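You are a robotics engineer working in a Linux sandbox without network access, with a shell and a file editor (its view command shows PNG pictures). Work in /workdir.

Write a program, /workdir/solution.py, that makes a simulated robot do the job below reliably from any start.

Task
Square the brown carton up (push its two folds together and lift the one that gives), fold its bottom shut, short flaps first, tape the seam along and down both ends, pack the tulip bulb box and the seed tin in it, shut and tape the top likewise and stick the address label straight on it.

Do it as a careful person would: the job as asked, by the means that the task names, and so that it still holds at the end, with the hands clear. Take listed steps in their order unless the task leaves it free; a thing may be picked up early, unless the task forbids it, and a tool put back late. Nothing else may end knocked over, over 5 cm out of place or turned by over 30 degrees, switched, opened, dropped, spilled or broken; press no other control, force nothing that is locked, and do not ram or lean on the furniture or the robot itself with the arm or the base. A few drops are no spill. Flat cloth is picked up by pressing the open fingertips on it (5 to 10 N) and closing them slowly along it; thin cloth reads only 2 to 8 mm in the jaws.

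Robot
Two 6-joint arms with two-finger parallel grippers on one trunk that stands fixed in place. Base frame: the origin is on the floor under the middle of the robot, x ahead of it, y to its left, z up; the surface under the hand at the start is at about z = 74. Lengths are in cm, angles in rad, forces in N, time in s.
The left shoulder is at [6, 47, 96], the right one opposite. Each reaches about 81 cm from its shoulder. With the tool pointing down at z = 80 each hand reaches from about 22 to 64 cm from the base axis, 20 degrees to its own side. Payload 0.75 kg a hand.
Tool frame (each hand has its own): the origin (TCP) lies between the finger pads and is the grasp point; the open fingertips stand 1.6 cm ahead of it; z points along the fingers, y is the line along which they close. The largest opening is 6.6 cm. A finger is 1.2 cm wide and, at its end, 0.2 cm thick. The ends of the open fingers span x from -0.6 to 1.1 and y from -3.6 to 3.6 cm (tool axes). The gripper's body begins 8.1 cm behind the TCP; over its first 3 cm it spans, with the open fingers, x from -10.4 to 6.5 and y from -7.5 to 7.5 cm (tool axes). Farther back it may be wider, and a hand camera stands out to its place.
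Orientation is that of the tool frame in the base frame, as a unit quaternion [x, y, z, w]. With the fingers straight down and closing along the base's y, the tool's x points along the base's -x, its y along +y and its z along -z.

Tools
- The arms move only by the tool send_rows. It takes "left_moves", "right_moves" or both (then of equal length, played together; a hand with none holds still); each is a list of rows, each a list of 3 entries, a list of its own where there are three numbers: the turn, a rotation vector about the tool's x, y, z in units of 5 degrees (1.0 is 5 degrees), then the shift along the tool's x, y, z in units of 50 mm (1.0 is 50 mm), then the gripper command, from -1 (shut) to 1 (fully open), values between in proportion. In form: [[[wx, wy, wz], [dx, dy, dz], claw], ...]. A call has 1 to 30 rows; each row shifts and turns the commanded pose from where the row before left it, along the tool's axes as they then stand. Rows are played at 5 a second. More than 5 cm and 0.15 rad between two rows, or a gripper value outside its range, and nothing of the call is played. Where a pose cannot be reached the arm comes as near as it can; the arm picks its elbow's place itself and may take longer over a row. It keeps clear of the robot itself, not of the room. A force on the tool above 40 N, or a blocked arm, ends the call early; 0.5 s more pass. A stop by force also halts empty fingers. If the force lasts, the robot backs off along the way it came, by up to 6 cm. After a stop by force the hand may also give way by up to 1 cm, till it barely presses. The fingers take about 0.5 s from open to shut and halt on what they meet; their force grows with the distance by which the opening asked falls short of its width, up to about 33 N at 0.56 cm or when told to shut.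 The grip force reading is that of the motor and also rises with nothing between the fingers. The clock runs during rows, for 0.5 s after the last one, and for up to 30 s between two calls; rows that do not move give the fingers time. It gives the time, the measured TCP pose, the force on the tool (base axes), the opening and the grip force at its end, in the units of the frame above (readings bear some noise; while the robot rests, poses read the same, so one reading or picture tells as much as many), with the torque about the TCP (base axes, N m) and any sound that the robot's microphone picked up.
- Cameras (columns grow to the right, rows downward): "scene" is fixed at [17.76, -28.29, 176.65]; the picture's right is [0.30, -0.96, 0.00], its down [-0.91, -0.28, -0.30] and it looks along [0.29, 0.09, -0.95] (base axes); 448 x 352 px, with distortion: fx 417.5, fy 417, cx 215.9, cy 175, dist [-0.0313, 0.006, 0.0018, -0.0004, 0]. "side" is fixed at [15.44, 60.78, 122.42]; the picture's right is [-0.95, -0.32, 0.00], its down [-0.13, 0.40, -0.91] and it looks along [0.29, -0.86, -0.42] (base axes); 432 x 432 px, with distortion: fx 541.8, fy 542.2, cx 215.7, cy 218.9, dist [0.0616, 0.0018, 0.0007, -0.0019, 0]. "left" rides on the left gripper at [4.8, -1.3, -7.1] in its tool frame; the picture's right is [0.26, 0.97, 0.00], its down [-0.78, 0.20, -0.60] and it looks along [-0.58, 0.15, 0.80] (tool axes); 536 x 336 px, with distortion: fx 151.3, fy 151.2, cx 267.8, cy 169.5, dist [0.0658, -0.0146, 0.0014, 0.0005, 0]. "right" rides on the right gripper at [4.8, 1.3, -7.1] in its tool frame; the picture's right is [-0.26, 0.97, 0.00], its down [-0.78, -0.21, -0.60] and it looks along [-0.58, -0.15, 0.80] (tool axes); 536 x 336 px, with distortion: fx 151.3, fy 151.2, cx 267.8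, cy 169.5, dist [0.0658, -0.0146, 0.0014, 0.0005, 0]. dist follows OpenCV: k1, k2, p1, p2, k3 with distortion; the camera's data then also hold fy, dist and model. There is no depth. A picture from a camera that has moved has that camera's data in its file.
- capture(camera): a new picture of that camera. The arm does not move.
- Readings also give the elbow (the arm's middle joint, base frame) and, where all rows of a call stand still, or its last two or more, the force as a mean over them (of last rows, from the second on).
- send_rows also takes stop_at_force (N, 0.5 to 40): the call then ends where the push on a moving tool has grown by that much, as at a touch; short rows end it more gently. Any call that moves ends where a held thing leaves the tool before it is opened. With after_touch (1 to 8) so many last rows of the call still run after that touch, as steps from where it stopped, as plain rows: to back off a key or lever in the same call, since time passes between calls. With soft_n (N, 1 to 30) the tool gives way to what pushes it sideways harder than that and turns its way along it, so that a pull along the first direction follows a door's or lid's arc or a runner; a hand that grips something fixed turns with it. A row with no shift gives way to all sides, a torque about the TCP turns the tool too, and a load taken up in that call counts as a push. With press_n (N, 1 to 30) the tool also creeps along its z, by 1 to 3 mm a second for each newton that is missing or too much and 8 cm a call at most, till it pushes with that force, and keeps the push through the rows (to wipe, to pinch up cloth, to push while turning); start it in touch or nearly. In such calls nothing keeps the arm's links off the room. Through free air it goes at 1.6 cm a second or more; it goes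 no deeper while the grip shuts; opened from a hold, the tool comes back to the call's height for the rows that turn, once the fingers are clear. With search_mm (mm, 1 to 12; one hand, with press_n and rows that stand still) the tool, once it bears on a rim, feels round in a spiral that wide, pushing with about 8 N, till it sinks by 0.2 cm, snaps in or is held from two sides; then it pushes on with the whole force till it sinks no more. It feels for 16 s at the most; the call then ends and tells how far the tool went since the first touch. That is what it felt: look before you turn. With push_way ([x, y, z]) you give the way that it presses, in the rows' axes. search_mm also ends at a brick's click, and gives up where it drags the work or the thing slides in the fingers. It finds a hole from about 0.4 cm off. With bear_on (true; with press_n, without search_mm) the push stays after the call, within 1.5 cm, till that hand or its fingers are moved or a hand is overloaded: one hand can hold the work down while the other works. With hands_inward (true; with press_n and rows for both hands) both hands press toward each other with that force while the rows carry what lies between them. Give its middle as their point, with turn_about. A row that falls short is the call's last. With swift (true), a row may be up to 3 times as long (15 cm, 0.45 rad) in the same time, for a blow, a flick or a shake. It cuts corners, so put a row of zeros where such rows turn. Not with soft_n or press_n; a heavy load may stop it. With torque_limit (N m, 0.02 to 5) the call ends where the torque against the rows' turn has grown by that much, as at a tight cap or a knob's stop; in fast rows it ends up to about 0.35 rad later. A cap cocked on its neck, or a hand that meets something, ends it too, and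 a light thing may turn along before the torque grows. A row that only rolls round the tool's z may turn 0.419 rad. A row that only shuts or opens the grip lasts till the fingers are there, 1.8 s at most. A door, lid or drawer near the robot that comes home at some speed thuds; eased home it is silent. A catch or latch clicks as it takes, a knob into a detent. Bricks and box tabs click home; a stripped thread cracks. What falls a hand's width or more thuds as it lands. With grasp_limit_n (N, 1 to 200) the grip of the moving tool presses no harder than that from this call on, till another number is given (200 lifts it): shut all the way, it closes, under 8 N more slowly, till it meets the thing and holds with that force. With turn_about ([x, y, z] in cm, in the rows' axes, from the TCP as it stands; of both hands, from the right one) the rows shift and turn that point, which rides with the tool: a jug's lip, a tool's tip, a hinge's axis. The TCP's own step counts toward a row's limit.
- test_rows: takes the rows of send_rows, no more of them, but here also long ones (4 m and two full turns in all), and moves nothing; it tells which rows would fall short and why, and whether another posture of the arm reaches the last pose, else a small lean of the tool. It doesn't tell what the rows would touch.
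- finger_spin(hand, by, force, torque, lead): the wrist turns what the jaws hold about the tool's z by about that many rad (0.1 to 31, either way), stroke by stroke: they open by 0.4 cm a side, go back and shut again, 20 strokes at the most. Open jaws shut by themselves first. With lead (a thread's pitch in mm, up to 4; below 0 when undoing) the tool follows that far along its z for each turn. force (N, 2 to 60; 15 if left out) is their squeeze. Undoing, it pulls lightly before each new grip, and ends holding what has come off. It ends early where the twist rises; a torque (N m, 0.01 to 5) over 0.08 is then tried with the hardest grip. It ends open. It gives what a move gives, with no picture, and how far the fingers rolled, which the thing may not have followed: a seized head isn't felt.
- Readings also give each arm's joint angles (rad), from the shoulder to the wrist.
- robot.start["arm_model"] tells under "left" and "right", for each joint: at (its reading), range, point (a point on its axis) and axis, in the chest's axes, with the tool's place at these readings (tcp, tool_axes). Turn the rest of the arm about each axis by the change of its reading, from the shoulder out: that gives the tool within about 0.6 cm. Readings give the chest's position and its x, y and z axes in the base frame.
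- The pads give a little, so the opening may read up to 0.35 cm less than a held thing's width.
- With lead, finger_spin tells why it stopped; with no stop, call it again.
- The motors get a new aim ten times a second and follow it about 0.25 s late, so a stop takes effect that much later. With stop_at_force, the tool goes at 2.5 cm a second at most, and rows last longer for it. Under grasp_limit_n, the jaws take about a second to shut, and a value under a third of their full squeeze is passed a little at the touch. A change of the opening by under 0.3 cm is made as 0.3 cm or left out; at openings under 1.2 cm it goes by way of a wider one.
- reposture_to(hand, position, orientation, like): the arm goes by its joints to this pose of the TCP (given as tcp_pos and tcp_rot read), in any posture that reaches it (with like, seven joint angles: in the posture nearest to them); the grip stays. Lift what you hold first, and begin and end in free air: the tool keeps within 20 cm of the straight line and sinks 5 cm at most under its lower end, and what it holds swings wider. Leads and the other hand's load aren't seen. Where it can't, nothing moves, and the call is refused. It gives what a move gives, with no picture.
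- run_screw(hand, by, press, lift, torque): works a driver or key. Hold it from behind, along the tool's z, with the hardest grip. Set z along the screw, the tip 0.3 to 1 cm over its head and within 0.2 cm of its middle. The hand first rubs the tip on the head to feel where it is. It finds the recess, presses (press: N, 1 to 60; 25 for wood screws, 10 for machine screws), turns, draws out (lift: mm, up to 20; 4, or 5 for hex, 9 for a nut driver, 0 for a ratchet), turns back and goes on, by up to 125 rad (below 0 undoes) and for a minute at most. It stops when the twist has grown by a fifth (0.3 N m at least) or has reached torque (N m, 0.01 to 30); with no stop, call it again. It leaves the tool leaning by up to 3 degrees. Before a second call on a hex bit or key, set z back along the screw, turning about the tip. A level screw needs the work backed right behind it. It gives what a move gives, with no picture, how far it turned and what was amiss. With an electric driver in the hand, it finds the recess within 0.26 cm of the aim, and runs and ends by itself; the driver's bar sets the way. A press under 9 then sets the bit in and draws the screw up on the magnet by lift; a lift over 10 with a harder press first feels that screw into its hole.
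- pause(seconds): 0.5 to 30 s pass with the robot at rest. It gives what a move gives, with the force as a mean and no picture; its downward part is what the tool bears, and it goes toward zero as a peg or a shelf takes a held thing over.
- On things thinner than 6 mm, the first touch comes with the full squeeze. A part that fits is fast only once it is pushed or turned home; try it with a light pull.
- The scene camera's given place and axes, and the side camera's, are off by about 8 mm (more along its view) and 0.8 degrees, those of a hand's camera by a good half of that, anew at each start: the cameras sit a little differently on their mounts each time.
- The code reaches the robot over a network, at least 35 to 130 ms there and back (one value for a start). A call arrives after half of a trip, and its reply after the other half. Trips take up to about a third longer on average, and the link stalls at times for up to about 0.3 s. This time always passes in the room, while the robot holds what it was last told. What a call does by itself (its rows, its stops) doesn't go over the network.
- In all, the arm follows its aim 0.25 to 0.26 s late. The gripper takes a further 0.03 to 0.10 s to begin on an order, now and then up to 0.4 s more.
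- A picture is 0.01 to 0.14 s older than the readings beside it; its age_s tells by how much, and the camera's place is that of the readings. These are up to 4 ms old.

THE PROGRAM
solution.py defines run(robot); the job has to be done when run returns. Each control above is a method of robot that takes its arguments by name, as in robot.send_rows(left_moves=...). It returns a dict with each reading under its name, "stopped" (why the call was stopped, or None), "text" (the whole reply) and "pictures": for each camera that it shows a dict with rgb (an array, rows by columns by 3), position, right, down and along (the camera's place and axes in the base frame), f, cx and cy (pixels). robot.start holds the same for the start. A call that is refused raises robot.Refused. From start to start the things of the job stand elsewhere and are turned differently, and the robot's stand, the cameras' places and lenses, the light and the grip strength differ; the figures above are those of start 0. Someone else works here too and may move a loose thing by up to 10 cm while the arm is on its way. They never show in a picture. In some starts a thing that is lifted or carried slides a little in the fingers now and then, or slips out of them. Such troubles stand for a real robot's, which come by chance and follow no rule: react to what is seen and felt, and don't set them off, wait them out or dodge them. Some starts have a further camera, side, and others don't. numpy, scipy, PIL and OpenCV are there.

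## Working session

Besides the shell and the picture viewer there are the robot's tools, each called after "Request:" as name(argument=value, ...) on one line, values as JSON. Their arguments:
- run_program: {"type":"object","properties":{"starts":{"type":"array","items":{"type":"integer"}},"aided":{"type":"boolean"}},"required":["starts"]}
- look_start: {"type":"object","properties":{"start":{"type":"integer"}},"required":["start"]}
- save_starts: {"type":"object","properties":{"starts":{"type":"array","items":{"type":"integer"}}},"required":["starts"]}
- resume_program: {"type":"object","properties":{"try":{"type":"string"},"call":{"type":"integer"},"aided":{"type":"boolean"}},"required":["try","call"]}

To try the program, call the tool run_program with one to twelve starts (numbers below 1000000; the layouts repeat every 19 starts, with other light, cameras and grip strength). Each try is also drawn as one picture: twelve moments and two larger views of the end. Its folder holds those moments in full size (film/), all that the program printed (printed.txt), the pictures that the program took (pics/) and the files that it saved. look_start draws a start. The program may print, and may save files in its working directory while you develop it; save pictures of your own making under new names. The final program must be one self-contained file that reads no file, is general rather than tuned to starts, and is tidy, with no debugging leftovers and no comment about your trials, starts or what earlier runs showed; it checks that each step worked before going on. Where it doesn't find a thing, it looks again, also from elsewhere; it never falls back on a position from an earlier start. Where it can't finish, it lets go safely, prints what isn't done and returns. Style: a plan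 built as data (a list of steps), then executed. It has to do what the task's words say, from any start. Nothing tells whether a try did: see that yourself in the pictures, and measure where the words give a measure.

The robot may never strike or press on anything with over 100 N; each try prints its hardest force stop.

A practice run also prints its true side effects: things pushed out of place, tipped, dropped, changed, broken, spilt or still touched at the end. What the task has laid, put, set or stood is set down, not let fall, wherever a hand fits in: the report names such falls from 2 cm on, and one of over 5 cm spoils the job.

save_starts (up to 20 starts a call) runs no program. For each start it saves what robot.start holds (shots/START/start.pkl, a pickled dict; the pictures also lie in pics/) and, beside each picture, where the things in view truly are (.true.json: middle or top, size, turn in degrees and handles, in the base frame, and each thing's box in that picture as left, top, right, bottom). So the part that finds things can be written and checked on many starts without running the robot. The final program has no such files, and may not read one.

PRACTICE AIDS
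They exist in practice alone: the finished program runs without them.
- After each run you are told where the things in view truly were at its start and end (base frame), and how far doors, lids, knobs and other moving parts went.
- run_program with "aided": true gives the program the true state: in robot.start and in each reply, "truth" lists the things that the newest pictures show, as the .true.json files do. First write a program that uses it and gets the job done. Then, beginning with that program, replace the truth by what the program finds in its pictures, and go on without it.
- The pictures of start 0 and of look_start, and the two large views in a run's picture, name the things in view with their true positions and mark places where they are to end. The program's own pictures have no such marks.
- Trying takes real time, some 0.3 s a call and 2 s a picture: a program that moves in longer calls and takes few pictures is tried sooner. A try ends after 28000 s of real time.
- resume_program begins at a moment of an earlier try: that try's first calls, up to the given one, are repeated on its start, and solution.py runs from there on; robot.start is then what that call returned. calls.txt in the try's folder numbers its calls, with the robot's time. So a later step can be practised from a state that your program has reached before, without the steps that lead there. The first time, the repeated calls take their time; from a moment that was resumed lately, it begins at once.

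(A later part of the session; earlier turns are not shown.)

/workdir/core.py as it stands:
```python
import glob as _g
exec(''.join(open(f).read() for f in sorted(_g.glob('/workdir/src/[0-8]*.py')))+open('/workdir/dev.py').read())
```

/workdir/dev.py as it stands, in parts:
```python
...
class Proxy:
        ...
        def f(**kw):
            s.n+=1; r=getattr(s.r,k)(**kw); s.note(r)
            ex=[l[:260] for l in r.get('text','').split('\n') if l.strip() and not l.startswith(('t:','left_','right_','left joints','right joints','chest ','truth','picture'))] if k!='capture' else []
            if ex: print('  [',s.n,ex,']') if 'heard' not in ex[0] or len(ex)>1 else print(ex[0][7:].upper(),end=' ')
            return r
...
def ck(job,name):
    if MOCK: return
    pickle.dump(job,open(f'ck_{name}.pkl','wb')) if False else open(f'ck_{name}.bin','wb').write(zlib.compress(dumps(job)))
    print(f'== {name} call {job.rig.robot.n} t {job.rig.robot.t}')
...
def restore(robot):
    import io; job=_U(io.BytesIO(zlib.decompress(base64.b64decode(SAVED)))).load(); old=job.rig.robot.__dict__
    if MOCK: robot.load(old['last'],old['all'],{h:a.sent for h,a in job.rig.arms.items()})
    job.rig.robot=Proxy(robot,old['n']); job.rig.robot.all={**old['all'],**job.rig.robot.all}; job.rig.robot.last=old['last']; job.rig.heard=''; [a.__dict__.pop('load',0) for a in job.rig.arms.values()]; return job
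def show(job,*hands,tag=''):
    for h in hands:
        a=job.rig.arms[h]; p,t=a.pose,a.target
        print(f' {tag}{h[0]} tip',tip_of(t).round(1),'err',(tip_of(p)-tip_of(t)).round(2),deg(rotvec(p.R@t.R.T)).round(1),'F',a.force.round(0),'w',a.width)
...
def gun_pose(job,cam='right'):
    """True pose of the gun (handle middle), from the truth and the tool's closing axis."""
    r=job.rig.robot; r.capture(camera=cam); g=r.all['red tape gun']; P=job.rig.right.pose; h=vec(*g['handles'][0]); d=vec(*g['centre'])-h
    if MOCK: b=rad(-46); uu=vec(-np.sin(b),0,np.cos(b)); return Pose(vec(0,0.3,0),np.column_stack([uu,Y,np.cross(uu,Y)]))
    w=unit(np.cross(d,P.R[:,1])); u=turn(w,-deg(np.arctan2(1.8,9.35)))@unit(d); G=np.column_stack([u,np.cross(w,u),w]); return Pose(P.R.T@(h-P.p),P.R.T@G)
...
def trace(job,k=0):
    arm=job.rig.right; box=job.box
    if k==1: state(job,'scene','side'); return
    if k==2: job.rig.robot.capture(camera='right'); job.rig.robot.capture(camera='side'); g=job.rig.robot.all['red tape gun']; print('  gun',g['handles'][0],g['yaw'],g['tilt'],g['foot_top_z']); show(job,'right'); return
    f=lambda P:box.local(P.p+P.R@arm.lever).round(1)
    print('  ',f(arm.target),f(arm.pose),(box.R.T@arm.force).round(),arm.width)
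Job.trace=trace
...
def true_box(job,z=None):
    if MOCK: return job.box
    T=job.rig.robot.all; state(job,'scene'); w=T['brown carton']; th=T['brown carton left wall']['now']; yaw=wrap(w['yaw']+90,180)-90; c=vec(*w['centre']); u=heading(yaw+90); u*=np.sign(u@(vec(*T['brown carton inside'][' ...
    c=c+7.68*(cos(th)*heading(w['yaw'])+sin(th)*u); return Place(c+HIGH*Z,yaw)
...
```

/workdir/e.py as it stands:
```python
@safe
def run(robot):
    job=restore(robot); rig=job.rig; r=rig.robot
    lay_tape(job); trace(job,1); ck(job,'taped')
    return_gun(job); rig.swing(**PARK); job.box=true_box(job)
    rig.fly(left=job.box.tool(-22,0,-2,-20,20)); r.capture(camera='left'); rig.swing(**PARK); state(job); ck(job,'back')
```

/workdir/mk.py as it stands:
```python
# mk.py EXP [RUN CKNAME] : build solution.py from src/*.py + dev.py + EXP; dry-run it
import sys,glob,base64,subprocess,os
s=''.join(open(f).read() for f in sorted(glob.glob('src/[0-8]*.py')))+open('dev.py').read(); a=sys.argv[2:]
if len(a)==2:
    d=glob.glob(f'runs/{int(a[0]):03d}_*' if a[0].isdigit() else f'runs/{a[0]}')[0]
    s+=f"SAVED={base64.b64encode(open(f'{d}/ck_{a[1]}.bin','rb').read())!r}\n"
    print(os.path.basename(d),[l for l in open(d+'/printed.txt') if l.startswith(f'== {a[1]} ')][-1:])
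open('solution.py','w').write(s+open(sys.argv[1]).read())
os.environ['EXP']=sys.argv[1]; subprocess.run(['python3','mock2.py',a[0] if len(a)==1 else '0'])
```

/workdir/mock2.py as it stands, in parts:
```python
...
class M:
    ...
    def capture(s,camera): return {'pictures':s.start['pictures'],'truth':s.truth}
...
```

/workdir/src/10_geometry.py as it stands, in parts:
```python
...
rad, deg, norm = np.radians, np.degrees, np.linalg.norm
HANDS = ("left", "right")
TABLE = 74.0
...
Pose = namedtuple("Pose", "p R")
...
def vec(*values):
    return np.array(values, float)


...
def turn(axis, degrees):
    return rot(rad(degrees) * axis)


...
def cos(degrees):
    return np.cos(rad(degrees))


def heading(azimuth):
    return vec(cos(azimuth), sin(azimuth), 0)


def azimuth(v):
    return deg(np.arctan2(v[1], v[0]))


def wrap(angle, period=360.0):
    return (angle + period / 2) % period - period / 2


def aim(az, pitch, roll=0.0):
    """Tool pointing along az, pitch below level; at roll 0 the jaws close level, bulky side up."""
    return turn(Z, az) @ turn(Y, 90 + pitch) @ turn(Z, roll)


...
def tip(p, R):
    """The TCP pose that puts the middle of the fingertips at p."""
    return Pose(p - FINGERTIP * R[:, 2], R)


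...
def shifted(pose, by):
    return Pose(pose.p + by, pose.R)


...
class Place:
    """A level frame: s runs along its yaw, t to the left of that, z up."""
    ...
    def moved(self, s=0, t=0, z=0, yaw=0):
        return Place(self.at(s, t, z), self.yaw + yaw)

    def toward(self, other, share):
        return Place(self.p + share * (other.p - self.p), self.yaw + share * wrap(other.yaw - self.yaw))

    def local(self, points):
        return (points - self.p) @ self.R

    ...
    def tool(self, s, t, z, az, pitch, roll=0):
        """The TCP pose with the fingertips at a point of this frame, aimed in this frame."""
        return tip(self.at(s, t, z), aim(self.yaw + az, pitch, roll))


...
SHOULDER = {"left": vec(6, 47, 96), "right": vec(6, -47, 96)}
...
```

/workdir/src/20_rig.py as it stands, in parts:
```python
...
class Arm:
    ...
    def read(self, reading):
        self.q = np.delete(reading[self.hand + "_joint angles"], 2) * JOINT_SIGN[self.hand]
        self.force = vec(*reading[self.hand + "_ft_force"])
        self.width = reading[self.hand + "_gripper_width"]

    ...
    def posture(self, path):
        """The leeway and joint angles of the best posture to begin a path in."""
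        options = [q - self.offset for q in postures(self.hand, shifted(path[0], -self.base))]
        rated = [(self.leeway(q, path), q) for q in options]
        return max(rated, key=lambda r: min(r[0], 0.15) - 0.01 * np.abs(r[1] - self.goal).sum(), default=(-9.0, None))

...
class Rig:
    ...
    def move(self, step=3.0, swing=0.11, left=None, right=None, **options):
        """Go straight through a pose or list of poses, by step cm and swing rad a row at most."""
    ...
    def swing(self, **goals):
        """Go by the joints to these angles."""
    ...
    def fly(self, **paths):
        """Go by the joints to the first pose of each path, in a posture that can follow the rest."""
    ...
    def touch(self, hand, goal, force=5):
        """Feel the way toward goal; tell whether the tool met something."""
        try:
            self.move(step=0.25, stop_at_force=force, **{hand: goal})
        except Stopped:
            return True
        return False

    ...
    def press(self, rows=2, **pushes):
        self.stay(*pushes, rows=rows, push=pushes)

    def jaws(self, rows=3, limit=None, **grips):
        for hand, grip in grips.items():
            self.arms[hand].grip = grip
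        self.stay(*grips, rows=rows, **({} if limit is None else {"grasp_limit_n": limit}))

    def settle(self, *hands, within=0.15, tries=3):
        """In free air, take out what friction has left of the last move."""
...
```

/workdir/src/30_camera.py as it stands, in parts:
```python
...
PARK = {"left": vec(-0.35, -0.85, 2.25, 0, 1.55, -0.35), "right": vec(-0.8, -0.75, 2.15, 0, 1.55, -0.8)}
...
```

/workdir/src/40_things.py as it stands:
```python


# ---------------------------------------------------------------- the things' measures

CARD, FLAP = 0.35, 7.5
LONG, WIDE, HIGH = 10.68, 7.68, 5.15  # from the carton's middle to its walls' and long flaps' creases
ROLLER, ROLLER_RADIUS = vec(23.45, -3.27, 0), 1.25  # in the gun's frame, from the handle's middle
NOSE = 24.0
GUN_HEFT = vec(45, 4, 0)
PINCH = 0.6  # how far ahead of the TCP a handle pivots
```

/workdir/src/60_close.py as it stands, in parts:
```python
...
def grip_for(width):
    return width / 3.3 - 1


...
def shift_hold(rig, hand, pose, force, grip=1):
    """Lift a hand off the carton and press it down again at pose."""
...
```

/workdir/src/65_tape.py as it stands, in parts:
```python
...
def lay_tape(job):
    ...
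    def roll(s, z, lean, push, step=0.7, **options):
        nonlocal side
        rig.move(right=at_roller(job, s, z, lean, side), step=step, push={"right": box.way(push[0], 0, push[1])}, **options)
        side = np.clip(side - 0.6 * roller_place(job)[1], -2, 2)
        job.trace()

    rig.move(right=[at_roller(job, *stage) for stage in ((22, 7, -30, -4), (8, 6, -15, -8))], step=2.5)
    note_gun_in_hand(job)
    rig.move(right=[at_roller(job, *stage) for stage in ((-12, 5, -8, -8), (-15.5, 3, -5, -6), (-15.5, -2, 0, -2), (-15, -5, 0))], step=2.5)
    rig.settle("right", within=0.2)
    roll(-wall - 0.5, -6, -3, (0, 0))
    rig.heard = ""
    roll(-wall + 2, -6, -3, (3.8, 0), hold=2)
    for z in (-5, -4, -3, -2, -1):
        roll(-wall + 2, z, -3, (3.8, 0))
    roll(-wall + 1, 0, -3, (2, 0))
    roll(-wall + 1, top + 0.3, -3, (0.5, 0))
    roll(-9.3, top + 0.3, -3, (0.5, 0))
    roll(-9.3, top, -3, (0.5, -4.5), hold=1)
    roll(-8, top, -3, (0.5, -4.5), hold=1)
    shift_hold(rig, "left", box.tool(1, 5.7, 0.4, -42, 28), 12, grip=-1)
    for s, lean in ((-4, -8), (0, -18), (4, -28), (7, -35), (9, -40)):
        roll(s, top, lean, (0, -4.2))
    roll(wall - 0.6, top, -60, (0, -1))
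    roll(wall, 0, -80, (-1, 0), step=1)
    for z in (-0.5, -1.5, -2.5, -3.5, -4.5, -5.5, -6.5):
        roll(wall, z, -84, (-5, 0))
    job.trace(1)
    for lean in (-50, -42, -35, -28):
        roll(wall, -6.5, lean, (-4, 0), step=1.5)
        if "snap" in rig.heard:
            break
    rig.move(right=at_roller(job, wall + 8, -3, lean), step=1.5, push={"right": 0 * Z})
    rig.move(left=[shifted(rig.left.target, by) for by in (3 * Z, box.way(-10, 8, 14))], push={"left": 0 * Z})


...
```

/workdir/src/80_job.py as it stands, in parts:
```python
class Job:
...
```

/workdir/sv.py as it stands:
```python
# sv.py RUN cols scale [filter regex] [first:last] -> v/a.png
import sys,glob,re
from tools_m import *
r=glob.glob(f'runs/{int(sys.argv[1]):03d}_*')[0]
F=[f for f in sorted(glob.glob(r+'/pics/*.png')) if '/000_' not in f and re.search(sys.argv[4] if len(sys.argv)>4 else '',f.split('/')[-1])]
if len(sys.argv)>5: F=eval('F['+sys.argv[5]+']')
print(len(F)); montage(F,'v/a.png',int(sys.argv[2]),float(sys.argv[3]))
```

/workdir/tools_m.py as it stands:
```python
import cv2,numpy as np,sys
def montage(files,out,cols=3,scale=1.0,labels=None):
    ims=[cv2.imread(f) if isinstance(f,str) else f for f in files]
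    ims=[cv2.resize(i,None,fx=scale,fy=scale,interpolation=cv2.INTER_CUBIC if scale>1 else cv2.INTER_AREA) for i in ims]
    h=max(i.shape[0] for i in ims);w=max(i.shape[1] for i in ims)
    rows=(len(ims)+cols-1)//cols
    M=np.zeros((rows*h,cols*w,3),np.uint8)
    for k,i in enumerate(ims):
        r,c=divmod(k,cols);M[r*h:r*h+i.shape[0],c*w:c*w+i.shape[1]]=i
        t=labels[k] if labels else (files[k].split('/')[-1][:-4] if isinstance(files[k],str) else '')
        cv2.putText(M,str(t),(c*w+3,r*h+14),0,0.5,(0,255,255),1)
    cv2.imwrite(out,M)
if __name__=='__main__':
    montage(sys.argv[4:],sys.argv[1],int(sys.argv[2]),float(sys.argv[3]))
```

Request:
resume_program(try="071_start4", call=209, aided=true)

```text
start 4: the program ran to its end; ended at 407 s after 67 calls; force stops 0; side effects: none; picture: runs/072_start4/film.png
truly, at the start (base frame, cm): brown carton middle [36.9, -9.4, 74.2], turned -96.0 degrees; tulip bulb box middle [34.3, 11.4, 77.5], turned -30.0 degrees; brown carton inside top [32.4, -8.9, 81.8], turned -96.0 degrees; seed tin middle [30.4, 23.0, 77.7], turned 141.0 degrees; address label middle [55.1, 17.2, 81.5], turned -88.0 degrees; brown carton left wall middle [37.2, -6.4, 74.8], turned to 2.0 degrees (shut 90.0, open 0.0); brown carton left bottom flap middle [28.8, -5.5, 74.8], turned to 0.0 degrees (shut 90.0, open 0.0); brown carton front bottom flap middle [28.0, -8.4, 74.2], turned to 0.0 degrees (shut 90.0, open 0.0); brown carton back wall middle [35.3, -24.3, 75.1], turned to 178.0 degrees (shut 90.0, open 0.0); brown carton left top flap middle [45.6, -7.3, 74.8], turned to 0.0 degrees (shut 90.0, open 0.0); brown carton back bottom flap middle [26.4, -23.3, 75.1], turned to 0.0 degrees (shut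 90.0, open 0.0); brown carton front top flap middle [45.7, -10.3, 74.2], turned to 0.0 degrees (shut 90.0, open 0.0); brown carton right wall middle [35.0, -27.3, 74.4], turned to 2.0 degrees (shut 90.0, open 0.0); brown carton back top flap middle [44.1, -25.2, 75.1], turned to 0.0 degrees (shut 90.0, open 0.0); brown carton right bottom flap middle [26.5, -26.4, 74.4], turned to -0.0 degrees (shut 90.0, open 0.0); label feeder middle [57.7, 17.3, 77.7], turned -88.0 degrees
truly, at the end (base frame, cm): brown carton middle [31.4, -17.1, 86.6], turned -61.0 degrees; tulip bulb box middle [41.5, 22.5, 77.5], turned -40.0 degrees; brown carton inside top [38.1, -13.3, 91.1], turned -61.0 degrees; seed tin middle [30.4, 23.1, 77.7], turned 142.0 degrees; address label middle [55.1, 17.2, 81.5], turned -88.0 degrees
truly, parts that move: brown carton left wall turns from 90 (shut) to 0 (open) degrees: 2 at the start, 2 to 88.9 on the way, 88.7 at the end; brown carton left bottom flap turns from 90 (shut) to 0 (open) degrees: 0 at the start, 0 to 90 on the way, 89.9 at the end; brown carton front bottom flap turns from 90 (shut) to 0 (open) degrees: 0 at the start, 0 to 90.4 on the way, 90.2 at the end; brown carton back wall turns from 90 (shut) to 0 (open) degrees: 178 at the start, 91.1 to 178 on the way, 91.3 at the end; brown carton left top flap turns from 90 (shut) to 0 (open) degrees: 0 at the start, 0 to 0 on the way, 0 at the end; brown carton back bottom flap turns from 90 (shut) to 0 (open) degrees: 0 at the start, 0 to 90.3 on the way, 90.1 at the end; brown carton front top flap turns from 90 (shut) to 0 (open) degrees: 0 at the start, 0 to 6.2 on the way, 1.4 at the end; brown carton right wall turns from 90 (shut) to 0 (open) degrees: 2 at the start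, 2 to 88.9 on the way, 88.7 at the end
  held [-0.18  0.19  0.96] 42.9
   [-12.6  -0.   -6. ] [-12.6  -0.   -5.9] [-6.  5. -2.] 2.16
   [-10.1   0.   -6. ] [-8.5  1.2 -5.1] [-9.  3. -5.] 2.34
RIP    [-10.1  -0.7  -5. ] [-8.2  0.4 -4.1] [-8.  3. -5.] 2.38
   [-10.1  -0.9  -4. ] [-8.2  0.4 -3.1] [-8.  2. -9.] 2.38
   [-10.1  -1.2  -3. ] [-8.1  0.2 -2. ] [-8.  1. -8.] 2.38
RIP    [-10.1  -1.3  -2. ] [-8.1  0.1 -1.1] [-7.  2. -8.] 2.38
   [-10.1  -1.3  -1. ] [-8.1  0.1 -0.1] [-8.  1. -8.] 2.38
   [-11.1  -1.4   0. ] [-8.5 -0.1  1.2] [ 2. -4. -6.] 2.32
   [-11.1  -1.3   1.7] [-10.   -1.    2.3] [ 4. -4. -8.] 2.16
   [-9.3 -0.7  1.7] [-9.2 -0.6  2.6] [-5.  5.  2.] 2.16
RIP    [-9.3 -0.4  1.4] [-9.  -0.8  2.2] [-1.  1.  7.] 2.16
   [-8.   0.1  1.4] [-8.4 -0.7  2.2] [-4.  5.  6.] 2.16
RIP    [-4.   0.5  1.4] [-4.7 -0.3  2.1] [-3.  5.  4.] 2.16
RIP, RIP    [-0.   0.7  1.4] [0.7 0.5 2. ] [-1.  5.  2.] 2.16
RIP, RIP    [4.  0.4 1.4] [ 5.7 -0.   1.9] [-0.  0.  3.] 2.16
RIP    [7.  0.4 1.4] [ 8.1 -0.4  1.3] [-3. -2.  2.] 2.18
RIP    [9.  0.6 1.4] [10.3 -0.4  1.1] [-2. -4.  1.] 2.18
RIP    [11.5  0.9  1.4] [12.8  1.   1.3] [-5. -4. -5.] 2.16
   [12.1  0.3  0. ] [12.4  0.8  1. ] [-5. -3. -3.] 2.16
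   [12.1 -0.2 -0.5] [10.5 -0.5  1.1] [ 0. -0. -1.] 2.16
   [12.1  0.1 -1.5] [10.2 -0.3  0.9] [-4. -4.  3.] 2.16
   [12.1  0.2 -2.5] [10.2  0.   0.3] [-2. -3.  3.] 2.16
   [12.1  0.2 -3.5] [10.2  0.  -0.4] [-2. -3.  4.] 2.2
   [12.1  0.2 -4.5] [10.2  0.  -1.1] [-1. -2.  4.] 2.24
   [12.1  0.2 -5.5] [10.2  0.1 -1.8] [-3. -3.  5.] 2.28
   [12.1  0.2 -6.5] [10.1  0.1 -2. ] [-3. -2.  7.] 2.32
     backB=90 frontB=90 leftB=90 leftW=89 rightB=90 c=[ 38.2 -13.4  86.6] yaw=-61 ez=0.00 a=[ 0.  0. -1.]
RIP, RIP    [12.1  0.1 -6.5] [ 8.   1.7 -1.1] [3. 3. 2.] 2.36
   [12.1 -0.9 -6.5] [ 7.3  1.1 -0.8] [3. 4. 3.] 2.36
RIP    [12.1 -1.6 -6.5] [ 6.2  0.7 -0.4] [3. 3. 4.] 2.36
RIP    [12.1 -2.  -6.5] [ 4.8  0.3 -0.1] [3. 5. 5.] 2.36
RIP, SNAP      backB=90 frontB=90 leftB=90 leftW=89 rightB=90 c=[ 38.2 -13.4  86.6] yaw=-61 ez=0.00 a=[ 0.  0. -1.]
== taped call 258 t 381.7
  gun [50.0, -47.1, 97.9] 24.0 60 [75.0, 104.7]
 r tip [ 49.8 -47.2  98.6] err [ 0.   -0.26  0.14] [-0.1 -0.2 -0.7] F [ 0. -0. -3.] w 2.16
  gun [42.1, -51.6, 77.0] 25.0 1 [73.9, 80.0]
 r tip [ 40.2 -51.7  76. ] err [ 1.29 -0.38  0.93] [-0.3 -2.7 -0.9] F [-4. -1.  2.] w 2.18
     
     
== back call 276 t 406.9
```

```bash
cd /workdir && python3 - <<'E'
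import glob
from PIL import Image
F=sorted(glob.glob('/workdir/runs/072_start4/pics/*.png'))
S=[f for f in F if 'scene' in f]; D=[f for f in F if 'side' in f]; L=[f for f in F if 'left' in f]
M=Image.new('RGB',(1000,300))
M.paste(Image.open(D[0]).crop((150,150,330,330)).resize((300,300),Image.LANCZOS),(0,0))
M.paste(Image.open(D[-1]).crop((120,130,300,310)).resize((300,300),Image.LANCZOS),(300,0))
M.paste(Image.open(L[-1]).crop((70,0,470,300)),(600,0)); M.save('/workdir/v/a.png')
E
```

```text
(no output)
```

View /workdir/v/a.png

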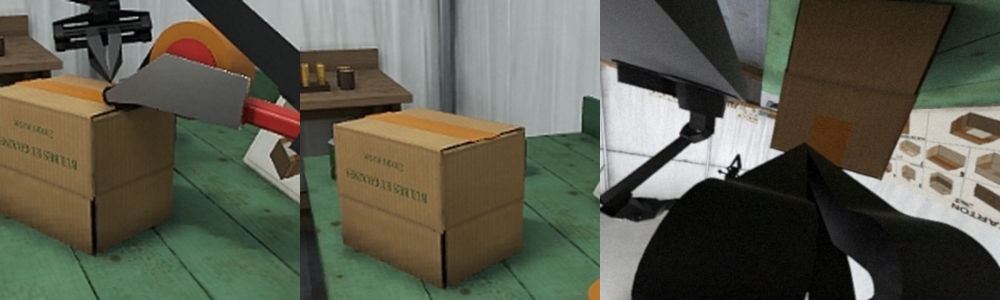

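```bash
cd /workdir && python3 - <<'E'
s=open('src/65_tape.py').read()
a=s.index('    roll(-wall - 0.5, -6'); b=s.index('    for lean in (-50')
s=s[:a]+'''    roll(-wall - 0.5, -6, -3, (0, 0))
    rig.heard = ""
    roll(-wall + 2, -6, -3, (3.8, 0), hold=2)
    for z in (-4, -1):
        roll(-wall + 2, z, -3, (3.8, 0))
    roll(-wall + 1, 0, -3, (2, 0))
    roll(-wall + 1, top + 0.3, -3, (0.5, 0))
    roll(-9.3, top + 0.3, -3, (0.5, 0))
    roll(-9, top, -3, (0.5, -4.5), hold=1)
    shift_hold(rig, "left", box.tool(1, 5.7, 0.4, -42, 28), 12, grip=-1)
    for s, lean in ((-4, -8), (0, -18), (4, -28), (8.5, -40)):
        roll(s, top, lean, (0, -4.2))
    roll(wall + 1, top, -60, (0, 0))
    roll(wall + 1, -1.5, -80, (0, 0), step=1)
    job.checkpoint("wall")
    for z in (-1.5, -3, -4.5, -6, -7):
        roll(wall, z, -84, (-5, 0))
    job.trace(1)
'''+s[b:]
open('src/65_tape.py','w').write(s)
s=open('dev.py').read()
s=s.replace("print('  ',f(arm.target),f(arm.pose),(box.R.T@arm.force).round(),arm.width)","""h=gun_pose(job); P=arm.pose; G=box.R.T@P.R@h.R; print('  ',f(arm.target),f(P),box.local(P.p+P.R@(h.p+h.R@ROLLER)).round(1),deg(np.arctan2(G[0,0],-G[2,0])).round(),(box.R.T@arm.force).round(),arm.width)""")
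s+="Job.checkpoint=ck\n"
open('dev.py','w').write(s)
E
python3 mk.py e.py 71 gun
```

```text
mock ok, calls 46 rows 294 min room 0.174 hands near (e.py line: cm) {}
071_start4 ['== gun call 209 t 312.0\n']
```

Request:
resume_program(try="071_start4", call=209, aided=true)

```text
start 4: the program ran to its end; ended at 402 s after 79 calls; force stops 0; side effects: none; picture: runs/073_start4/film.png
truly, at the start (base frame, cm): brown carton middle [36.9, -9.4, 74.2], turned -96.0 degrees; tulip bulb box middle [34.3, 11.4, 77.5], turned -30.0 degrees; brown carton inside top [32.4, -8.9, 81.8], turned -96.0 degrees; seed tin middle [30.4, 23.0, 77.7], turned 141.0 degrees; address label middle [55.1, 17.2, 81.5], turned -88.0 degrees; brown carton left wall middle [37.2, -6.4, 74.8], turned to 2.0 degrees (shut 90.0, open 0.0); brown carton left bottom flap middle [28.8, -5.5, 74.8], turned to 0.0 degrees (shut 90.0, open 0.0); brown carton front bottom flap middle [28.0, -8.4, 74.2], turned to 0.0 degrees (shut 90.0, open 0.0); brown carton back wall middle [35.3, -24.3, 75.1], turned to 178.0 degrees (shut 90.0, open 0.0); brown carton left top flap middle [45.6, -7.3, 74.8], turned to 0.0 degrees (shut 90.0, open 0.0); brown carton back bottom flap middle [26.4, -23.3, 75.1], turned to 0.0 degrees (shut 90.0, open 0.0); brown carton front top flap middle [45.7, -10.3, 74.2], turned to 0.0 degrees (shut 90.0, open 0.0); brown carton right wall middle [35.0, -27.3, 74.4], turned to 2.0 degrees (shut 90.0, open 0.0); brown carton back top flap middle [44.1, -25.2, 75.1], turned to 0.0 degrees (shut 90.0, open 0.0); brown carton right bottom flap middle [26.5, -26.4, 74.4], turned to -0.0 degrees (shut 90.0, open 0.0); label feeder middle [57.7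, 17.3, 77.7], turned -88.0 degrees
truly, at the end (base frame, cm): brown carton middle [31.3, -17.0, 86.6], turned -61.0 degrees; tulip bulb box middle [41.5, 22.5, 77.5], turned -40.0 degrees; brown carton inside top [38.0, -13.2, 91.1], turned -61.0 degrees; seed tin middle [30.4, 23.1, 77.7], turned 142.0 degrees; address label middle [55.1, 17.2, 81.5], turned -88.0 degrees
truly, parts that move: brown carton left wall turns from 90 (shut) to 0 (open) degrees: 2 at the start, 2 to 88.8 on the way, 88.7 at the end; brown carton left bottom flap turns from 90 (shut) to 0 (open) degrees: 0 at the start, 0 to 90 on the way, 89.7 at the end; brown carton front bottom flap turns from 90 (shut) to 0 (open) degrees: 0 at the start, 0 to 90.3 on the way, 89.9 at the end; brown carton back wall turns from 90 (shut) to 0 (open) degrees: 178 at the start, 91.2 to 178 on the way, 91.3 at the end; brown carton left top flap turns from 90 (shut) to 0 (open) degrees: 0 at the start, 0 to 0 on the way, 0 at the end; brown carton back bottom flap turns from 90 (shut) to 0 (open) degrees: 0 at the start, 0 to 89.3 on the way, 89.3 at the end; brown carton front top flap turns from 90 (shut) to 0 (open) degrees: 0 at the start, 0 to 5.6 on the way, 1.8 at the end; brown carton right wall turns from 90 (shut) to 0 (open) degrees: 2 at the start, 2 to 88.8 on the way, 88.7 at the end
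  held [-0.6   0.14  0.46] 42.8
   [-12.6  -0.   -6. ] [-12.5  -0.1  -6.1] [-12.7  -0.4  -5.9] -3.0 [-6.  5. -2.] 2.16
   [-10.1   0.1  -6. ] [-8.8  1.  -5.3] [-12.    0.7  -5.5] -9.0 [-11.   6.  -2.] 2.36
RIP    [-10.1  -0.5  -4. ] [-8.4  0.7 -3.2] [-11.9  -0.   -3.4] -10.0 [-8.  1. -8.] 2.38
RIP    [-10.1  -1.   -1. ] [-8.3  0.3 -0.2] [-12.   -0.1  -0.4] -11.0 [-7.  1. -8.] 2.4
RIP    [-11.1  -1.2   0. ] [-8.5  0.   1.1] [-11.3  -0.4   0.7] -7.0 [ 3. -4. -7.] 2.32
   [-11.1  -1.2   1.7] [-10.1  -1.    1.9] [-10.9  -1.    1.7] -3.0 [ 4. -4. -8.] 2.16
   [-9.3 -0.6  1.7] [-8.4 -0.4  2. ] [-9.2 -0.4  1.8] -3.0 [-4.  5.  0.] 2.16
   [-9.  -0.3  1.4] [-8.8 -1.   1.7] [-9.1 -0.7  1.4] -4.0 [-4.  4.  4.] 2.16
RIP, RIP    [-4.   0.3  1.4] [-4.6 -0.6  1.7] [-5.  -0.2  1.4] -9.0 [-3.  4.  4.] 2.16
RIP, RIP    [0.  0.6 1.4] [0.6 0.1 1.6] [0.1 0.9 1.4] -18.0 [-1.  5.  4.] 2.16
RIP, RIP    [4.  0.6 1.4] [ 5.9 -0.1  1.6] [5.1 0.5 1.5] -26.0 [ 1. -0.  1.] 2.16
RIP    [8.5 0.6 1.4] [10.1 -0.3  0.9] [8.7 1.  1.4] -41.0 [-3. -3.  1.] 2.18
   [13.1  0.8  1.4] [13.8  1.3  2.5] [13.3  2.6  2.5] -60.0 [-4. -3. -4.] 2.16
   [13.1 -0.  -1.5] [13.9  0.6 -0.8] [13.3  1.8 -0.8] -80.0 [-4. -3. -3.] 2.16
== wall call 250 t 362.5
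RIP    [12.1 -0.3 -1.5] [12.3 -0.3 -1.1] [12.1  1.  -2. ] -81.0 [ 9.  1. -2.] 2.18
RIP    [12.1 -0.1 -3. ] [12.3 -0.4 -2.3] [12.1  1.  -3.4] -81.0 [ 3. -3. -2.] 2.2
RIP    [12.1  0.1 -4.5] [12.3 -0.1 -3.7] [12.   1.2 -4.8] -82.0 [ 4. -3. -2.] 2.2
   [12.1  0.1 -6. ] [12.3  0.  -5.3] [12.1  1.3 -6.4] -81.0 [ 2. -4. -1.] 2.2
   [12.1  0.1 -7. ] [12.3  0.1 -6.5] [12.   1.4 -7.2] -82.0 [ 3. -4. -1.] 2.2
     backB=89 frontB=90 leftB=90 leftW=89 rightB=90 c=[ 38.1 -13.4  86.6] yaw=-61 ez=0.00 a=[ 0.  0. -1.]
   [12.1  0.  -6.5] [10.8  1.3 -4.1] [12.1  2.2 -5.8] -47.0 [ 6.  4. -5.] 2.28
SNAP    [12.1 -0.8 -6.5] [10.6  1.  -3.9] [12.1  1.9 -5.3] -40.0 [ 8.  5. -6.] 2.28
     backB=89 frontB=90 leftB=90 leftW=89 rightB=90 c=[ 38.  -13.4  86.6] yaw=-61 ez=0.00 a=[ 0.  0. -1.]
== taped call 270 t 376.8
  gun [49.6, -47.2, 99.3] 24.0 64 [75.7, 106.1]
 r tip [ 49.8 -47.2  98.6] err [ 0.2  -0.14  0.11] [-0.4 -0.2 -0.4] F [-4.  1. -3.] w 2.16
  gun [40.8, -52.3, 77.0] 26.0 1 [73.9, 80.0]
 r tip [ 40.2 -51.7  76. ] err [ 1.31 -0.43  0.73] [-0.5 -2.4 -0.8] F [-5. -1.  4.] w 2.18
     
     
== back call 288 t 402.3
```

```bash
cd /workdir
cat > src/70_pack.py <<'E'


# ---------------------------------------------------------------- turning over and packing

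def best_way(arm, ways):
    """Of several paths, the first that keeps well off the joint limits, or else the best."""
    rated = [(min(arm.posture(way)[0], 0.12), -i) for i, way in enumerate(ways)]
    return ways[-max(rated)[1]]


def turn_over(job):
    """Squeeze the ends between the left fingertips, a pivot, and the right ones, which roll the carton over."""
    rig = job.rig
    start = job.box.moved(z=-HIGH - 1.5)
    end = job.upright.moved(z=-HIGH + 1.5)
    high = [Place((*place.p[:2], 96), place.yaw) for place in (start, end)]
    turning = [(high[0].toward(high[1], angle / 180), angle, 0) for angle in range(0, 181, 20)]
    stages = [(start.moved(z=12), 0, 4), (start, 0, 2), (start, 0, 0), *turning,
              (end.moved(z=1.5), 180, 0), (end, 180, 0), (end, 180, 3), (end.moved(z=16), 180, 5)]
    reach = LONG + CARD / 2
    left = [axis.tool(-reach - off, 0, 0, -25, 30, -90) for axis, _, off in stages]
    right = best_way(rig.right, [
        [tip(axis.at(reach + off), turn(axis.way(1), way * angle) @ aim(axis.yaw + 180, 25 * cos(angle), roll))
         for axis, angle, off in stages] for roll in (0, 180) for way in (1, -1)])

    def go(first, last, squeeze, lift, **options):
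        along = stages[last][0].way(squeeze)
        rig.move(left=left[first:last + 1], right=right[first:last + 1],
                 push={"left": along + lift * Z, "right": -along + lift * Z}, **options)

    rig.left.grip, rig.right.grip = -1, 1
    rig.fly(left=left, right=right)
    go(1, 1, 0, 0)
    rig.settle(*HANDS)
    go(2, 2, 0, 0, step=0.6)
    rig.press(rows=4, left=start.way(6), right=start.way(-6))
    job.trace(1)
    go(3, 3, 6, 0.5, step=2)
    job.trace(1)
    go(4, 8, 6, 0.5)
    job.trace(1)
    go(9, len(stages) - 4, 6, 0.5, step=2)
    job.trace(1)
    go(len(stages) - 3, len(stages) - 3, 6, 0, step=0.5, hold=1)
    job.trace(1)
    rig.press(rows=3, left=0 * Z, right=0 * Z)
    go(len(stages) - 2, len(stages) - 1, 0, 0, step=2)


def over_item(item, place, up=0, tilt=0):
    """The TCP pose for an item's top at a place, its fingers tilted away from the shoulder."""
    outward = heading(azimuth(place.p - SHOULDER["left"]))
    return Pose(place.at(z=item.height + up), turn(np.cross(outward, Z), tilt) @ aim(place.yaw, 90))


def pack(job, item, spot, turns):
    rig, box = job.rig, job.box
    place = job.find_item(item)
    floor = -2 * HIGH + 1.5 * CARD

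    def way(grasp, yaw):
        at = place.moved(yaw=grasp)
        inside = [over_item(item, box.moved(s, 0, floor, yaw), up, tilt) for s, up, tilt in (
            (min(spot, -4.5), 19.5, 12), (min(spot, -3), 9, 7), (spot, 3.2, item.tilt), (spot, 0, item.tilt))]
        return [over_item(item, at, 8), over_item(item, at, -0.2), over_item(item, at, 19.5), *inside]

    grasps = (0, 180) if item.oblong else [azimuth(place.p - SHOULDER["left"]) - place.yaw + by for by in (90, -90)]
    path = best_way(rig.left, [way(grasp, yaw) for yaw in turns for grasp in grasps])
    rig.left.grip = 1
    rig.fly(left=path)
    rig.move(left=shifted(path[1], 3 * Z))
    rig.settle("left")
    rig.move(left=path[1], step=1)
    rig.jaws(rows=6, limit=15, left=-1)
    rig.move(left=path[2:4], step=2.5, push={"left": item.weight * Z})
    rig.settle("left", within=0.25)
    job.trace(3)
    rig.move(left=path[4:6], step=1.5)
    rig.settle("left", within=0.25)
    job.trace(3)
    rig.touch("left", path[6], 7)
    job.trace(3)
    rig.left.push = 0 * Z
    rig.jaws(left=grip_for(item.width + 0.9))
    rig.move(left=[shifted(rig.left.target, 2.5 * Z), path[4], shifted(path[3], -4 * Z)], step=2)
    job.trace(3)
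E
cat >> src/40_things.py <<'E'

Item = namedtuple("Item", "name length width height oblong weight tilt")
TULIPS = Item("tulip bulb box", 13.0, 5.2, 7.0, True, 1.5, 5)
TIN = Item("seed tin", 5.5, 5.5, 7.5, False, 1.0, 0)
E
python3 - <<'E'
s=open('/workdir/dev.py').read()
s=s.replace("    if k==2:","""    if k==3:
        r=job.rig.robot; r.capture(camera='left'); show(job,'left'); print('   ',[(n[:4],box.local(vec(*r.all[n]['centre'])).round(1).tolist(),round(wrap(r.all[n]['yaw']-box.yaw)),r.all[n]['tilt']) for n in ('tulip bulb box','seed tin')]); return
    if k==2:""")
s+='''
def true_item(job,item):
    r=job.rig.robot; r.capture(camera='scene'); t=r.all[item.name]; return Place((*t['centre'][:2],TABLE),t['yaw'])
Job.find_item=true_item
'''
open('/workdir/dev.py','w').write(s)
E
cat > e.py <<'E'
@safe
def run(robot):
    job=restore(robot); rig=job.rig; r=rig.robot
    job.box=Place((38.0,-13.3,91.75),-61); job.upright=Place((35.6,-6.4,TABLE+CARD/2+2*HIGH),-61)
    turn_over(job); rig.swing(**PARK); job.box=job.upright; job.box=true_box(job); print(job.box.p,job.box.yaw); ck(job,'up')
    pack(job,TULIPS,0.2,(90,-90)); rig.swing(left=PARK['left'])
    pack(job,TIN,-5.9,(160,-160)); rig.swing(**PARK); job.box=true_box(job); trace(job,3); ck(job,'packed')
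E
python3 mk.py e.py 73 back
```

```text
mock ok, calls 46 rows 467 min room 0.083 hands near (e.py line: cm) {}
073_start4 ['== back call 288 t 402.3\n']
```

Request:
resume_program(try="073_start4", call=288, aided=true)

```text
start 4: the program ran to its end; ended at 425 s after 14 calls; force stops 1, the hardest at 64 N; side effects: order carton right top is still touched; picture: runs/074_start4/film.png
truly, at the start (base frame, cm): brown carton middle [36.9, -9.4, 74.2], turned -96.0 degrees; tulip bulb box middle [34.3, 11.4, 77.5], turned -30.0 degrees; brown carton inside top [32.4, -8.9, 81.8], turned -96.0 degrees; seed tin middle [30.4, 23.0, 77.7], turned 141.0 degrees; address label middle [55.1, 17.2, 81.5], turned -88.0 degrees; brown carton left wall middle [37.2, -6.4, 74.8], turned to 2.0 degrees (shut 90.0, open 0.0); brown carton left bottom flap middle [28.8, -5.5, 74.8], turned to 0.0 degrees (shut 90.0, open 0.0); brown carton front bottom flap middle [28.0, -8.4, 74.2], turned to 0.0 degrees (shut 90.0, open 0.0); brown carton back wall middle [35.3, -24.3, 75.1], turned to 178.0 degrees (shut 90.0, open 0.0); brown carton left top flap middle [45.6, -7.3, 74.8], turned to 0.0 degrees (shut 90.0, open 0.0); brown carton back bottom flap middle [26.4, -23.3, 75.1], turned to 0.0 degrees (shut 90.0, open 0.0); brown carton front top flap middle [45.7, -10.3, 74.2], turned to 0.0 degrees (shut 90.0, open 0.0); brown carton right wall middle [35.0, -27.3, 74.4], turned to 2.0 degrees (shut 90.0, open 0.0); brown carton back top flap middle [44.1, -25.2, 75.1], turned to 0.0 degrees (shut 90.0, open 0.0); brown carton right bottom flap middle [26.5, -26.4, 74.4], turned to -0.0 degrees (shut 90.0, open 0.0); label feeder middle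 [57.7, 17.3, 77.7], turned -88.0 degrees
truly, at the end (base frame, cm): brown carton middle [38.0, -9.7, 81.4], turned -71.0 degrees; tulip bulb box middle [41.5, 22.5, 77.5], turned -40.0 degrees; brown carton inside top [30.3, -11.4, 77.2], turned -71.0 degrees; seed tin middle [30.4, 23.1, 77.7], turned 142.0 degrees; address label middle [55.1, 17.2, 81.5], turned -88.0 degrees; brown carton front top flap middle [38.9, -11.5, 90.0], turned to 0.2 degrees (shut 90.0, open 0.0); brown carton left wall middle [27.3, -2.7, 83.9], turned to 88.5 degrees (shut 90.0, open 0.0); brown carton left top flap middle [28.2, -4.4, 92.2], turned to 0.6 degrees (shut 90.0, open 0.0); brown carton right top flap middle [34.1, -21.5, 87.1], turned to 41.9 degrees (shut 90.0, open 0.0); brown carton left bottom flap middle [28.2, -5.2, 78.5], turned to 89.7 degrees (shut 90.0, open 0.0); brown carton front bottom flap middle [33.9, -10.0, 76.5], turned to 89.9 degrees (shut 90.0, open 0.0); brown carton back top flap middle [24.5, -17.0, 90.4], turned to 0.4 degrees (shut 90.0, open 0.0); brown carton right wall middle [34.2, -22.3, 79.2], turned to 88.5 degrees (shut 90.0, open 0.0); brown carton right bottom flap middle [32.5, -17.9, 75.4], turned to 89.7 degrees (shut 90.0, open 0.0); brown carton back wall middle [23.6, -15.3, 81.7], turned to 91.5 degrees (shut 90.0, open 0.0); brown carton back bottom flap middle [26.7, -13.0, 76.6], turned to 89.3 degrees (shut 90.0, open 0.0)
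truly, parts that move: brown carton left wall turns from 90 (shut) to 0 (open) degrees: 2 at the start, 2 to 88.8 on the way, 88.5 at the end; brown carton left bottom flap turns from 90 (shut) to 0 (open) degrees: 0 at the start, 0 to 90 on the way, 89.7 at the end; brown carton front bottom flap turns from 90 (shut) to 0 (open) degrees: 0 at the start, 0 to 90.3 on the way, 89.9 at the end; brown carton back wall turns from 90 (shut) to 0 (open) degrees: 178 at the start, 91.2 to 178 on the way, 91.5 at the end; brown carton left top flap turns from 90 (shut) to 0 (open) degrees: 0 at the start, 0 to 0.6 on the way, 0.6 at the end; brown carton back bottom flap turns from 90 (shut) to 0 (open) degrees: 0 at the start, 0 to 89.3 on the way, 89.3 at the end; brown carton front top flap turns from 90 (shut) to 0 (open) degrees: 0 at the start, 0 to 5.6 on the way, 0.2 at the end; brown carton right wall turns from 90 (shut) to 0 (open) degrees: 2 at the start, 2 to 88.8 on the way, 88.5 at the end
     backB=89 frontB=90 leftB=90 leftW=89 rightB=90 c=[ 38.  -13.2  86.6] yaw=-60 ez=0.00 a=[ 0.  0. -1.]
     backB=89 frontB=90 leftB=90 leftW=89 rightB=90 c=[ 38.2 -13.2  97.6] yaw=-60 ez=0.03 a=[-0.12 -0.11 -0.99]
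     backB=89 frontB=90 leftB=90 leftW=89 rightB=90 c=[37.4 -9.1 95. ] yaw=-62 ez=-0.01 a=[-0.54 -0.3   0.78]
  [ 302 ['stops so far: 1, the hardest at 64 N', 'stopped in row 23 (right hand): the force on the tool passed its limit at 64 N (the readings are from after the stop); the commanded pose is now the measured one'] ]
FAIL Stopped('stopped in row 23 (right hand): the force on the tool passed its limit at 64 N (the readings are from after the stop); the commanded pose is now the measured one') [1101, 927] turn_over(job); rig.swing(**PARK); job.box=job.upright; job.box=true_b
```

```bash
cd /workdir && python3 sv.py 74 3 0.7 side && ls runs/074_start4/film | tr '\n' ' ' && python3 - <<'E'
from PIL import Image
import glob
a=Image.open('/workdir/v/a.png'); F=sorted(glob.glob('/workdir/runs/074_start4/film/*.png'))
M=Image.new('RGB',(1000,a.size[1]+260)); M.paste(a,(0,0))
for i,f in enumerate(F[-6:-2]): M.paste(Image.open(f).crop((190,50,500,370)).resize((250,258)),(250*i,a.size[1]))
M.save('/workdir/v/a.png')
E
```

```text
4
00_312s.png 01_328s.png 02_349s.png 03_349s.png 04_368s.png 05_387s.png 06_409s.png 07_413s.png 08_415s.png 09_415s.png 10_419s.png 11_425s.png 
```

View /workdir/v/a.png

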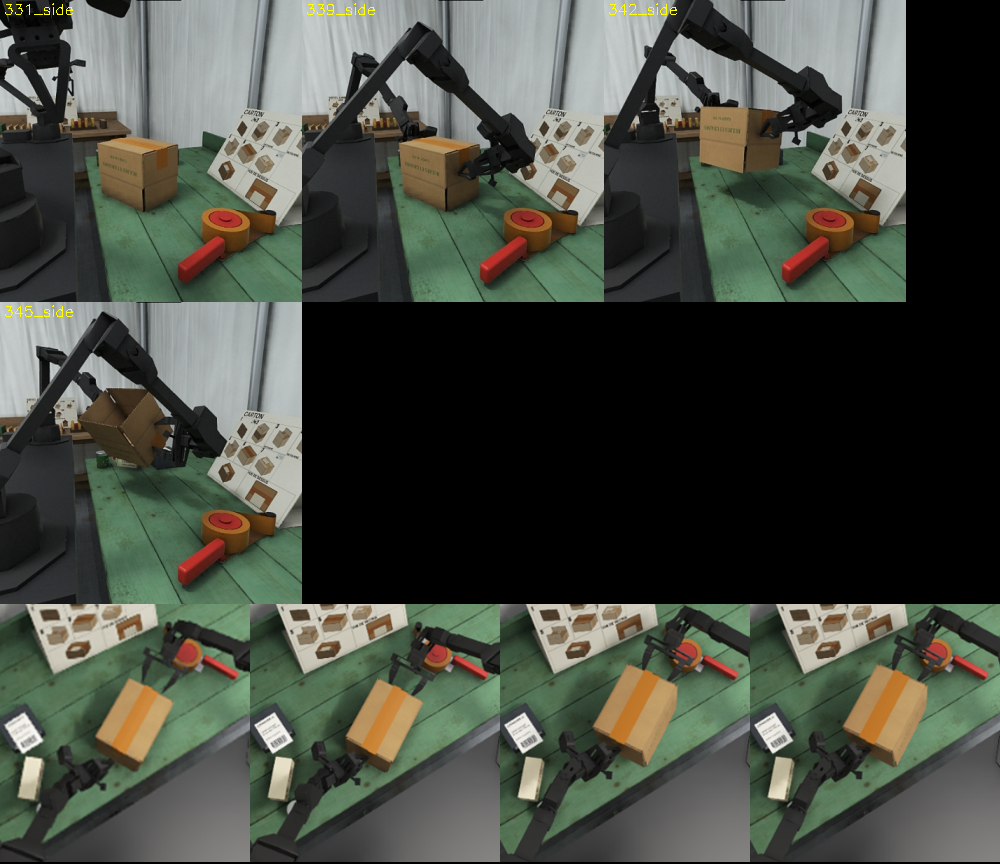

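```bash
cd /workdir && python3 - <<'E'
s=open('src/70_pack.py').read()
a=s.index('def turn_over'); b=s.index('def over_item')
s=s[:a]+'''def turn_over(job):
    """Pinch the end walls near the open end between two fingertips: lifted, the carton swings upright."""
    rig = job.rig
    start, end = job.box.moved(z=-HIGH - 4.4), job.upright.moved(z=-HIGH + 4.4)

    def hands(*stages):
        reach = LONG + CARD / 2
        return {"left": [axis.tool(-reach - off, 0, 0, -25, 30, -90) for axis, off in stages],
                "right": [axis.tool(reach + off, 0, 0, 180, 25, 90) for axis, off in stages]}

    def carry(axis, lift=0.5, **options):
        rig.move(**hands((axis, 0)), push={"left": axis.way(6, 0, lift), "right": axis.way(-6, 0, lift)}, **options)
        job.trace(1)

    rig.left.grip = rig.right.grip = -1
    rig.fly(**hands((start.moved(z=14), 4), (start, 2), (start.moved(z=12), 0), (end, 0), (end.moved(z=14), 5)))
    rig.move(**hands((start, 2)))
    rig.settle(*HANDS)
    rig.move(step=0.6, **hands((start, 0)))
    rig.press(rows=4, left=start.way(6), right=start.way(-6))
    carry(start.moved(0, -2.5, 1.2), step=0.7)
    carry(start.moved(0, -2.5, 9), step=2, hold=10)
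    carry(end.moved(z=6), step=2)
    carry(end, 0, step=0.7, hold=1)
    rig.press(rows=3, left=0 * Z, right=0 * Z)
    rig.move(step=2, **hands((end, 3), (end.moved(z=14), 5)))


'''+s[b:]
open('src/70_pack.py','w').write(s)
E
python3 mk.py e.py 73 back
```

```text
mock ok, calls 46 rows 411 min room 0.083 hands near (e.py line: cm) {}
073_start4 ['== back call 288 t 402.3\n']
```

Request:
resume_program(try="073_start4", call=288, aided=true)

```text
start 4: the program ran to its end; ended at 431 s after 24 calls; force stops 0; side effects: none; picture: runs/075_start4/film.png
truly, at the start (base frame, cm): brown carton middle [36.9, -9.4, 74.2], turned -96.0 degrees; tulip bulb box middle [34.3, 11.4, 77.5], turned -30.0 degrees; brown carton inside top [32.4, -8.9, 81.8], turned -96.0 degrees; seed tin middle [30.4, 23.0, 77.7], turned 141.0 degrees; address label middle [55.1, 17.2, 81.5], turned -88.0 degrees; brown carton left wall middle [37.2, -6.4, 74.8], turned to 2.0 degrees (shut 90.0, open 0.0); brown carton left bottom flap middle [28.8, -5.5, 74.8], turned to 0.0 degrees (shut 90.0, open 0.0); brown carton front bottom flap middle [28.0, -8.4, 74.2], turned to 0.0 degrees (shut 90.0, open 0.0); brown carton back wall middle [35.3, -24.3, 75.1], turned to 178.0 degrees (shut 90.0, open 0.0); brown carton left top flap middle [45.6, -7.3, 74.8], turned to 0.0 degrees (shut 90.0, open 0.0); brown carton back bottom flap middle [26.4, -23.3, 75.1], turned to 0.0 degrees (shut 90.0, open 0.0); brown carton front top flap middle [45.7, -10.3, 74.2], turned to 0.0 degrees (shut 90.0, open 0.0); brown carton right wall middle [35.0, -27.3, 74.4], turned to 2.0 degrees (shut 90.0, open 0.0); brown carton back top flap middle [44.1, -25.2, 75.1],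 turned to 0.0 degrees (shut 90.0, open 0.0); brown carton right bottom flap middle [26.5, -26.4, 74.4], turned to -0.0 degrees (shut 90.0, open 0.0); label feeder middle [57.7, 17.3, 77.7], turned -88.0 degrees
truly, at the end (base frame, cm): brown carton middle [28.6, -9.8, 86.6], turned -59.0 degrees; tulip bulb box middle [41.5, 22.5, 77.5], turned -40.0 degrees; brown carton inside top [35.2, -5.9, 91.1], turned -59.0 degrees; seed tin middle [30.4, 23.1, 77.7], turned 142.0 degrees; address label middle [55.1, 17.2, 81.5], turned -88.0 degrees; brown carton left wall middle [29.9, 3.2, 86.6], turned to 88.7 degrees (shut 90.0, open 0.0)
truly, parts that move: brown carton left wall turns from 90 (shut) to 0 (open) degrees: 2 at the start, 2 to 88.7 on the way, 88.7 at the end; brown carton left bottom flap turns from 90 (shut) to 0 (open) degrees: 0 at the start, 0 to 89.7 on the way, 89.7 at the end; brown carton front bottom flap turns from 90 (shut) to 0 (open) degrees: 0 at the start, 0 to 89.9 on the way, 89.9 at the end; brown carton back wall turns from 90 (shut) to 0 (open) degrees: 178 at the start, 91.3 to 178 on the way, 91.3 at the end; brown carton left top flap turns from 90 (shut) to 0 (open) degrees: 0 at the start, 0 to 0 on the way, 0 at the end; brown carton back bottom flap turns from 90 (shut) to 0 (open) degrees: 0 at the start, 0 to 89.3 on the way, 89.3 at the end; brown carton front top flap turns from 90 (shut) to 0 (open) degrees: 0 at the start, 0 to 1.8 on the way, 1.4 at the end; brown carton right wall turns from 90 (shut) to 0 (open) degrees: 2 at the start, 2 to 88.7 on the way, 88.7 at the end
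     backB=89 frontB=90 leftB=90 leftW=89 rightB=90 c=[ 35.4 -13.9  88.1] yaw=-59 ez=0.07 a=[ 0.05 -0.05 -1.  ]
     backB=89 frontB=90 leftB=90 leftW=89 rightB=90 c=[ 35.2 -14.   95.9] yaw=-59 ez=0.07 a=[ 0.05 -0.05 -1.  ]
     backB=89 frontB=90 leftB=90 leftW=89 rightB=90 c=[35.2 -6.2 94.8] yaw=-59 ez=0.05 a=[ 0.04 -0.03 -1.  ]
     backB=89 frontB=90 leftB=90 leftW=89 rightB=90 c=[35.2 -5.9 88.6] yaw=-59 ez=0.04 a=[ 0.04 -0.02 -1.  ]
     leftW=89
[35.27 -5.99 91.75] -59.0
== up call 311 t 430.6
FAIL Trouble('the left hand cannot work at [42. 22. 89.]') [1091, 944] pack(job,TULIPS,0.2,(90,-90)); rig.swing(left=PARK['left'])
```

```bash
cd /workdir && python3 - <<'E'
s=open('src/70_pack.py').read()
a=s.index('    def hands(*stages)'); b=s.index('def over_item')
s=s[:a]+'''    def hands(*stages):
        reach = LONG + CARD / 2
        return {"left": [axis.tool(-reach - off, 0, 0, -25, 30, roll - 90) for axis, roll, off in stages],
                "right": [axis.tool(reach + off, 0, 0, 180, 25, 90 - roll) for axis, roll, off in stages]}

    def carry(axis, *rolls, lift=0.5, **options):
        rig.move(**hands(*[(axis, roll, 0) for roll in rolls]),
                 push={"left": axis.way(6, 0, lift), "right": axis.way(-6, 0, lift)}, **options)
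        job.trace(1)

    high = start.moved(z=10)
    rig.left.grip = rig.right.grip = -1
    rig.fly(**hands((start.moved(z=14), 0, 4), (start, 0, 2), (high, 0, 0), (high, 90, 0), (high, 180, 0),
                    (end, 180, 0), (end.moved(z=14), 180, 5)))
    rig.move(**hands((start, 0, 2)))
    rig.settle(*HANDS)
    rig.move(step=0.6, **hands((start, 0, 0)))
    rig.press(rows=4, left=start.way(6), right=start.way(-6))
    carry(high, 0, step=2)
    carry(high, 45)
    carry(high, 90)
    carry(high, 180, hold=5)
    carry(end.moved(z=6), 180, step=2)
    carry(end, 180, lift=0, step=0.7, hold=1)
    rig.press(rows=3, left=0 * Z, right=0 * Z)
    rig.move(step=2, **hands((end, 180, 3), (end.moved(z=14), 180, 5)))


'''+s[b:]
open('src/70_pack.py','w').write(s)
E
python3 mk.py e.py 73 back
```

```text
mock ok, calls 50 rows 395 min room 0.083 hands near (e.py line: cm) {}
073_start4 ['== back call 288 t 402.3\n']
```

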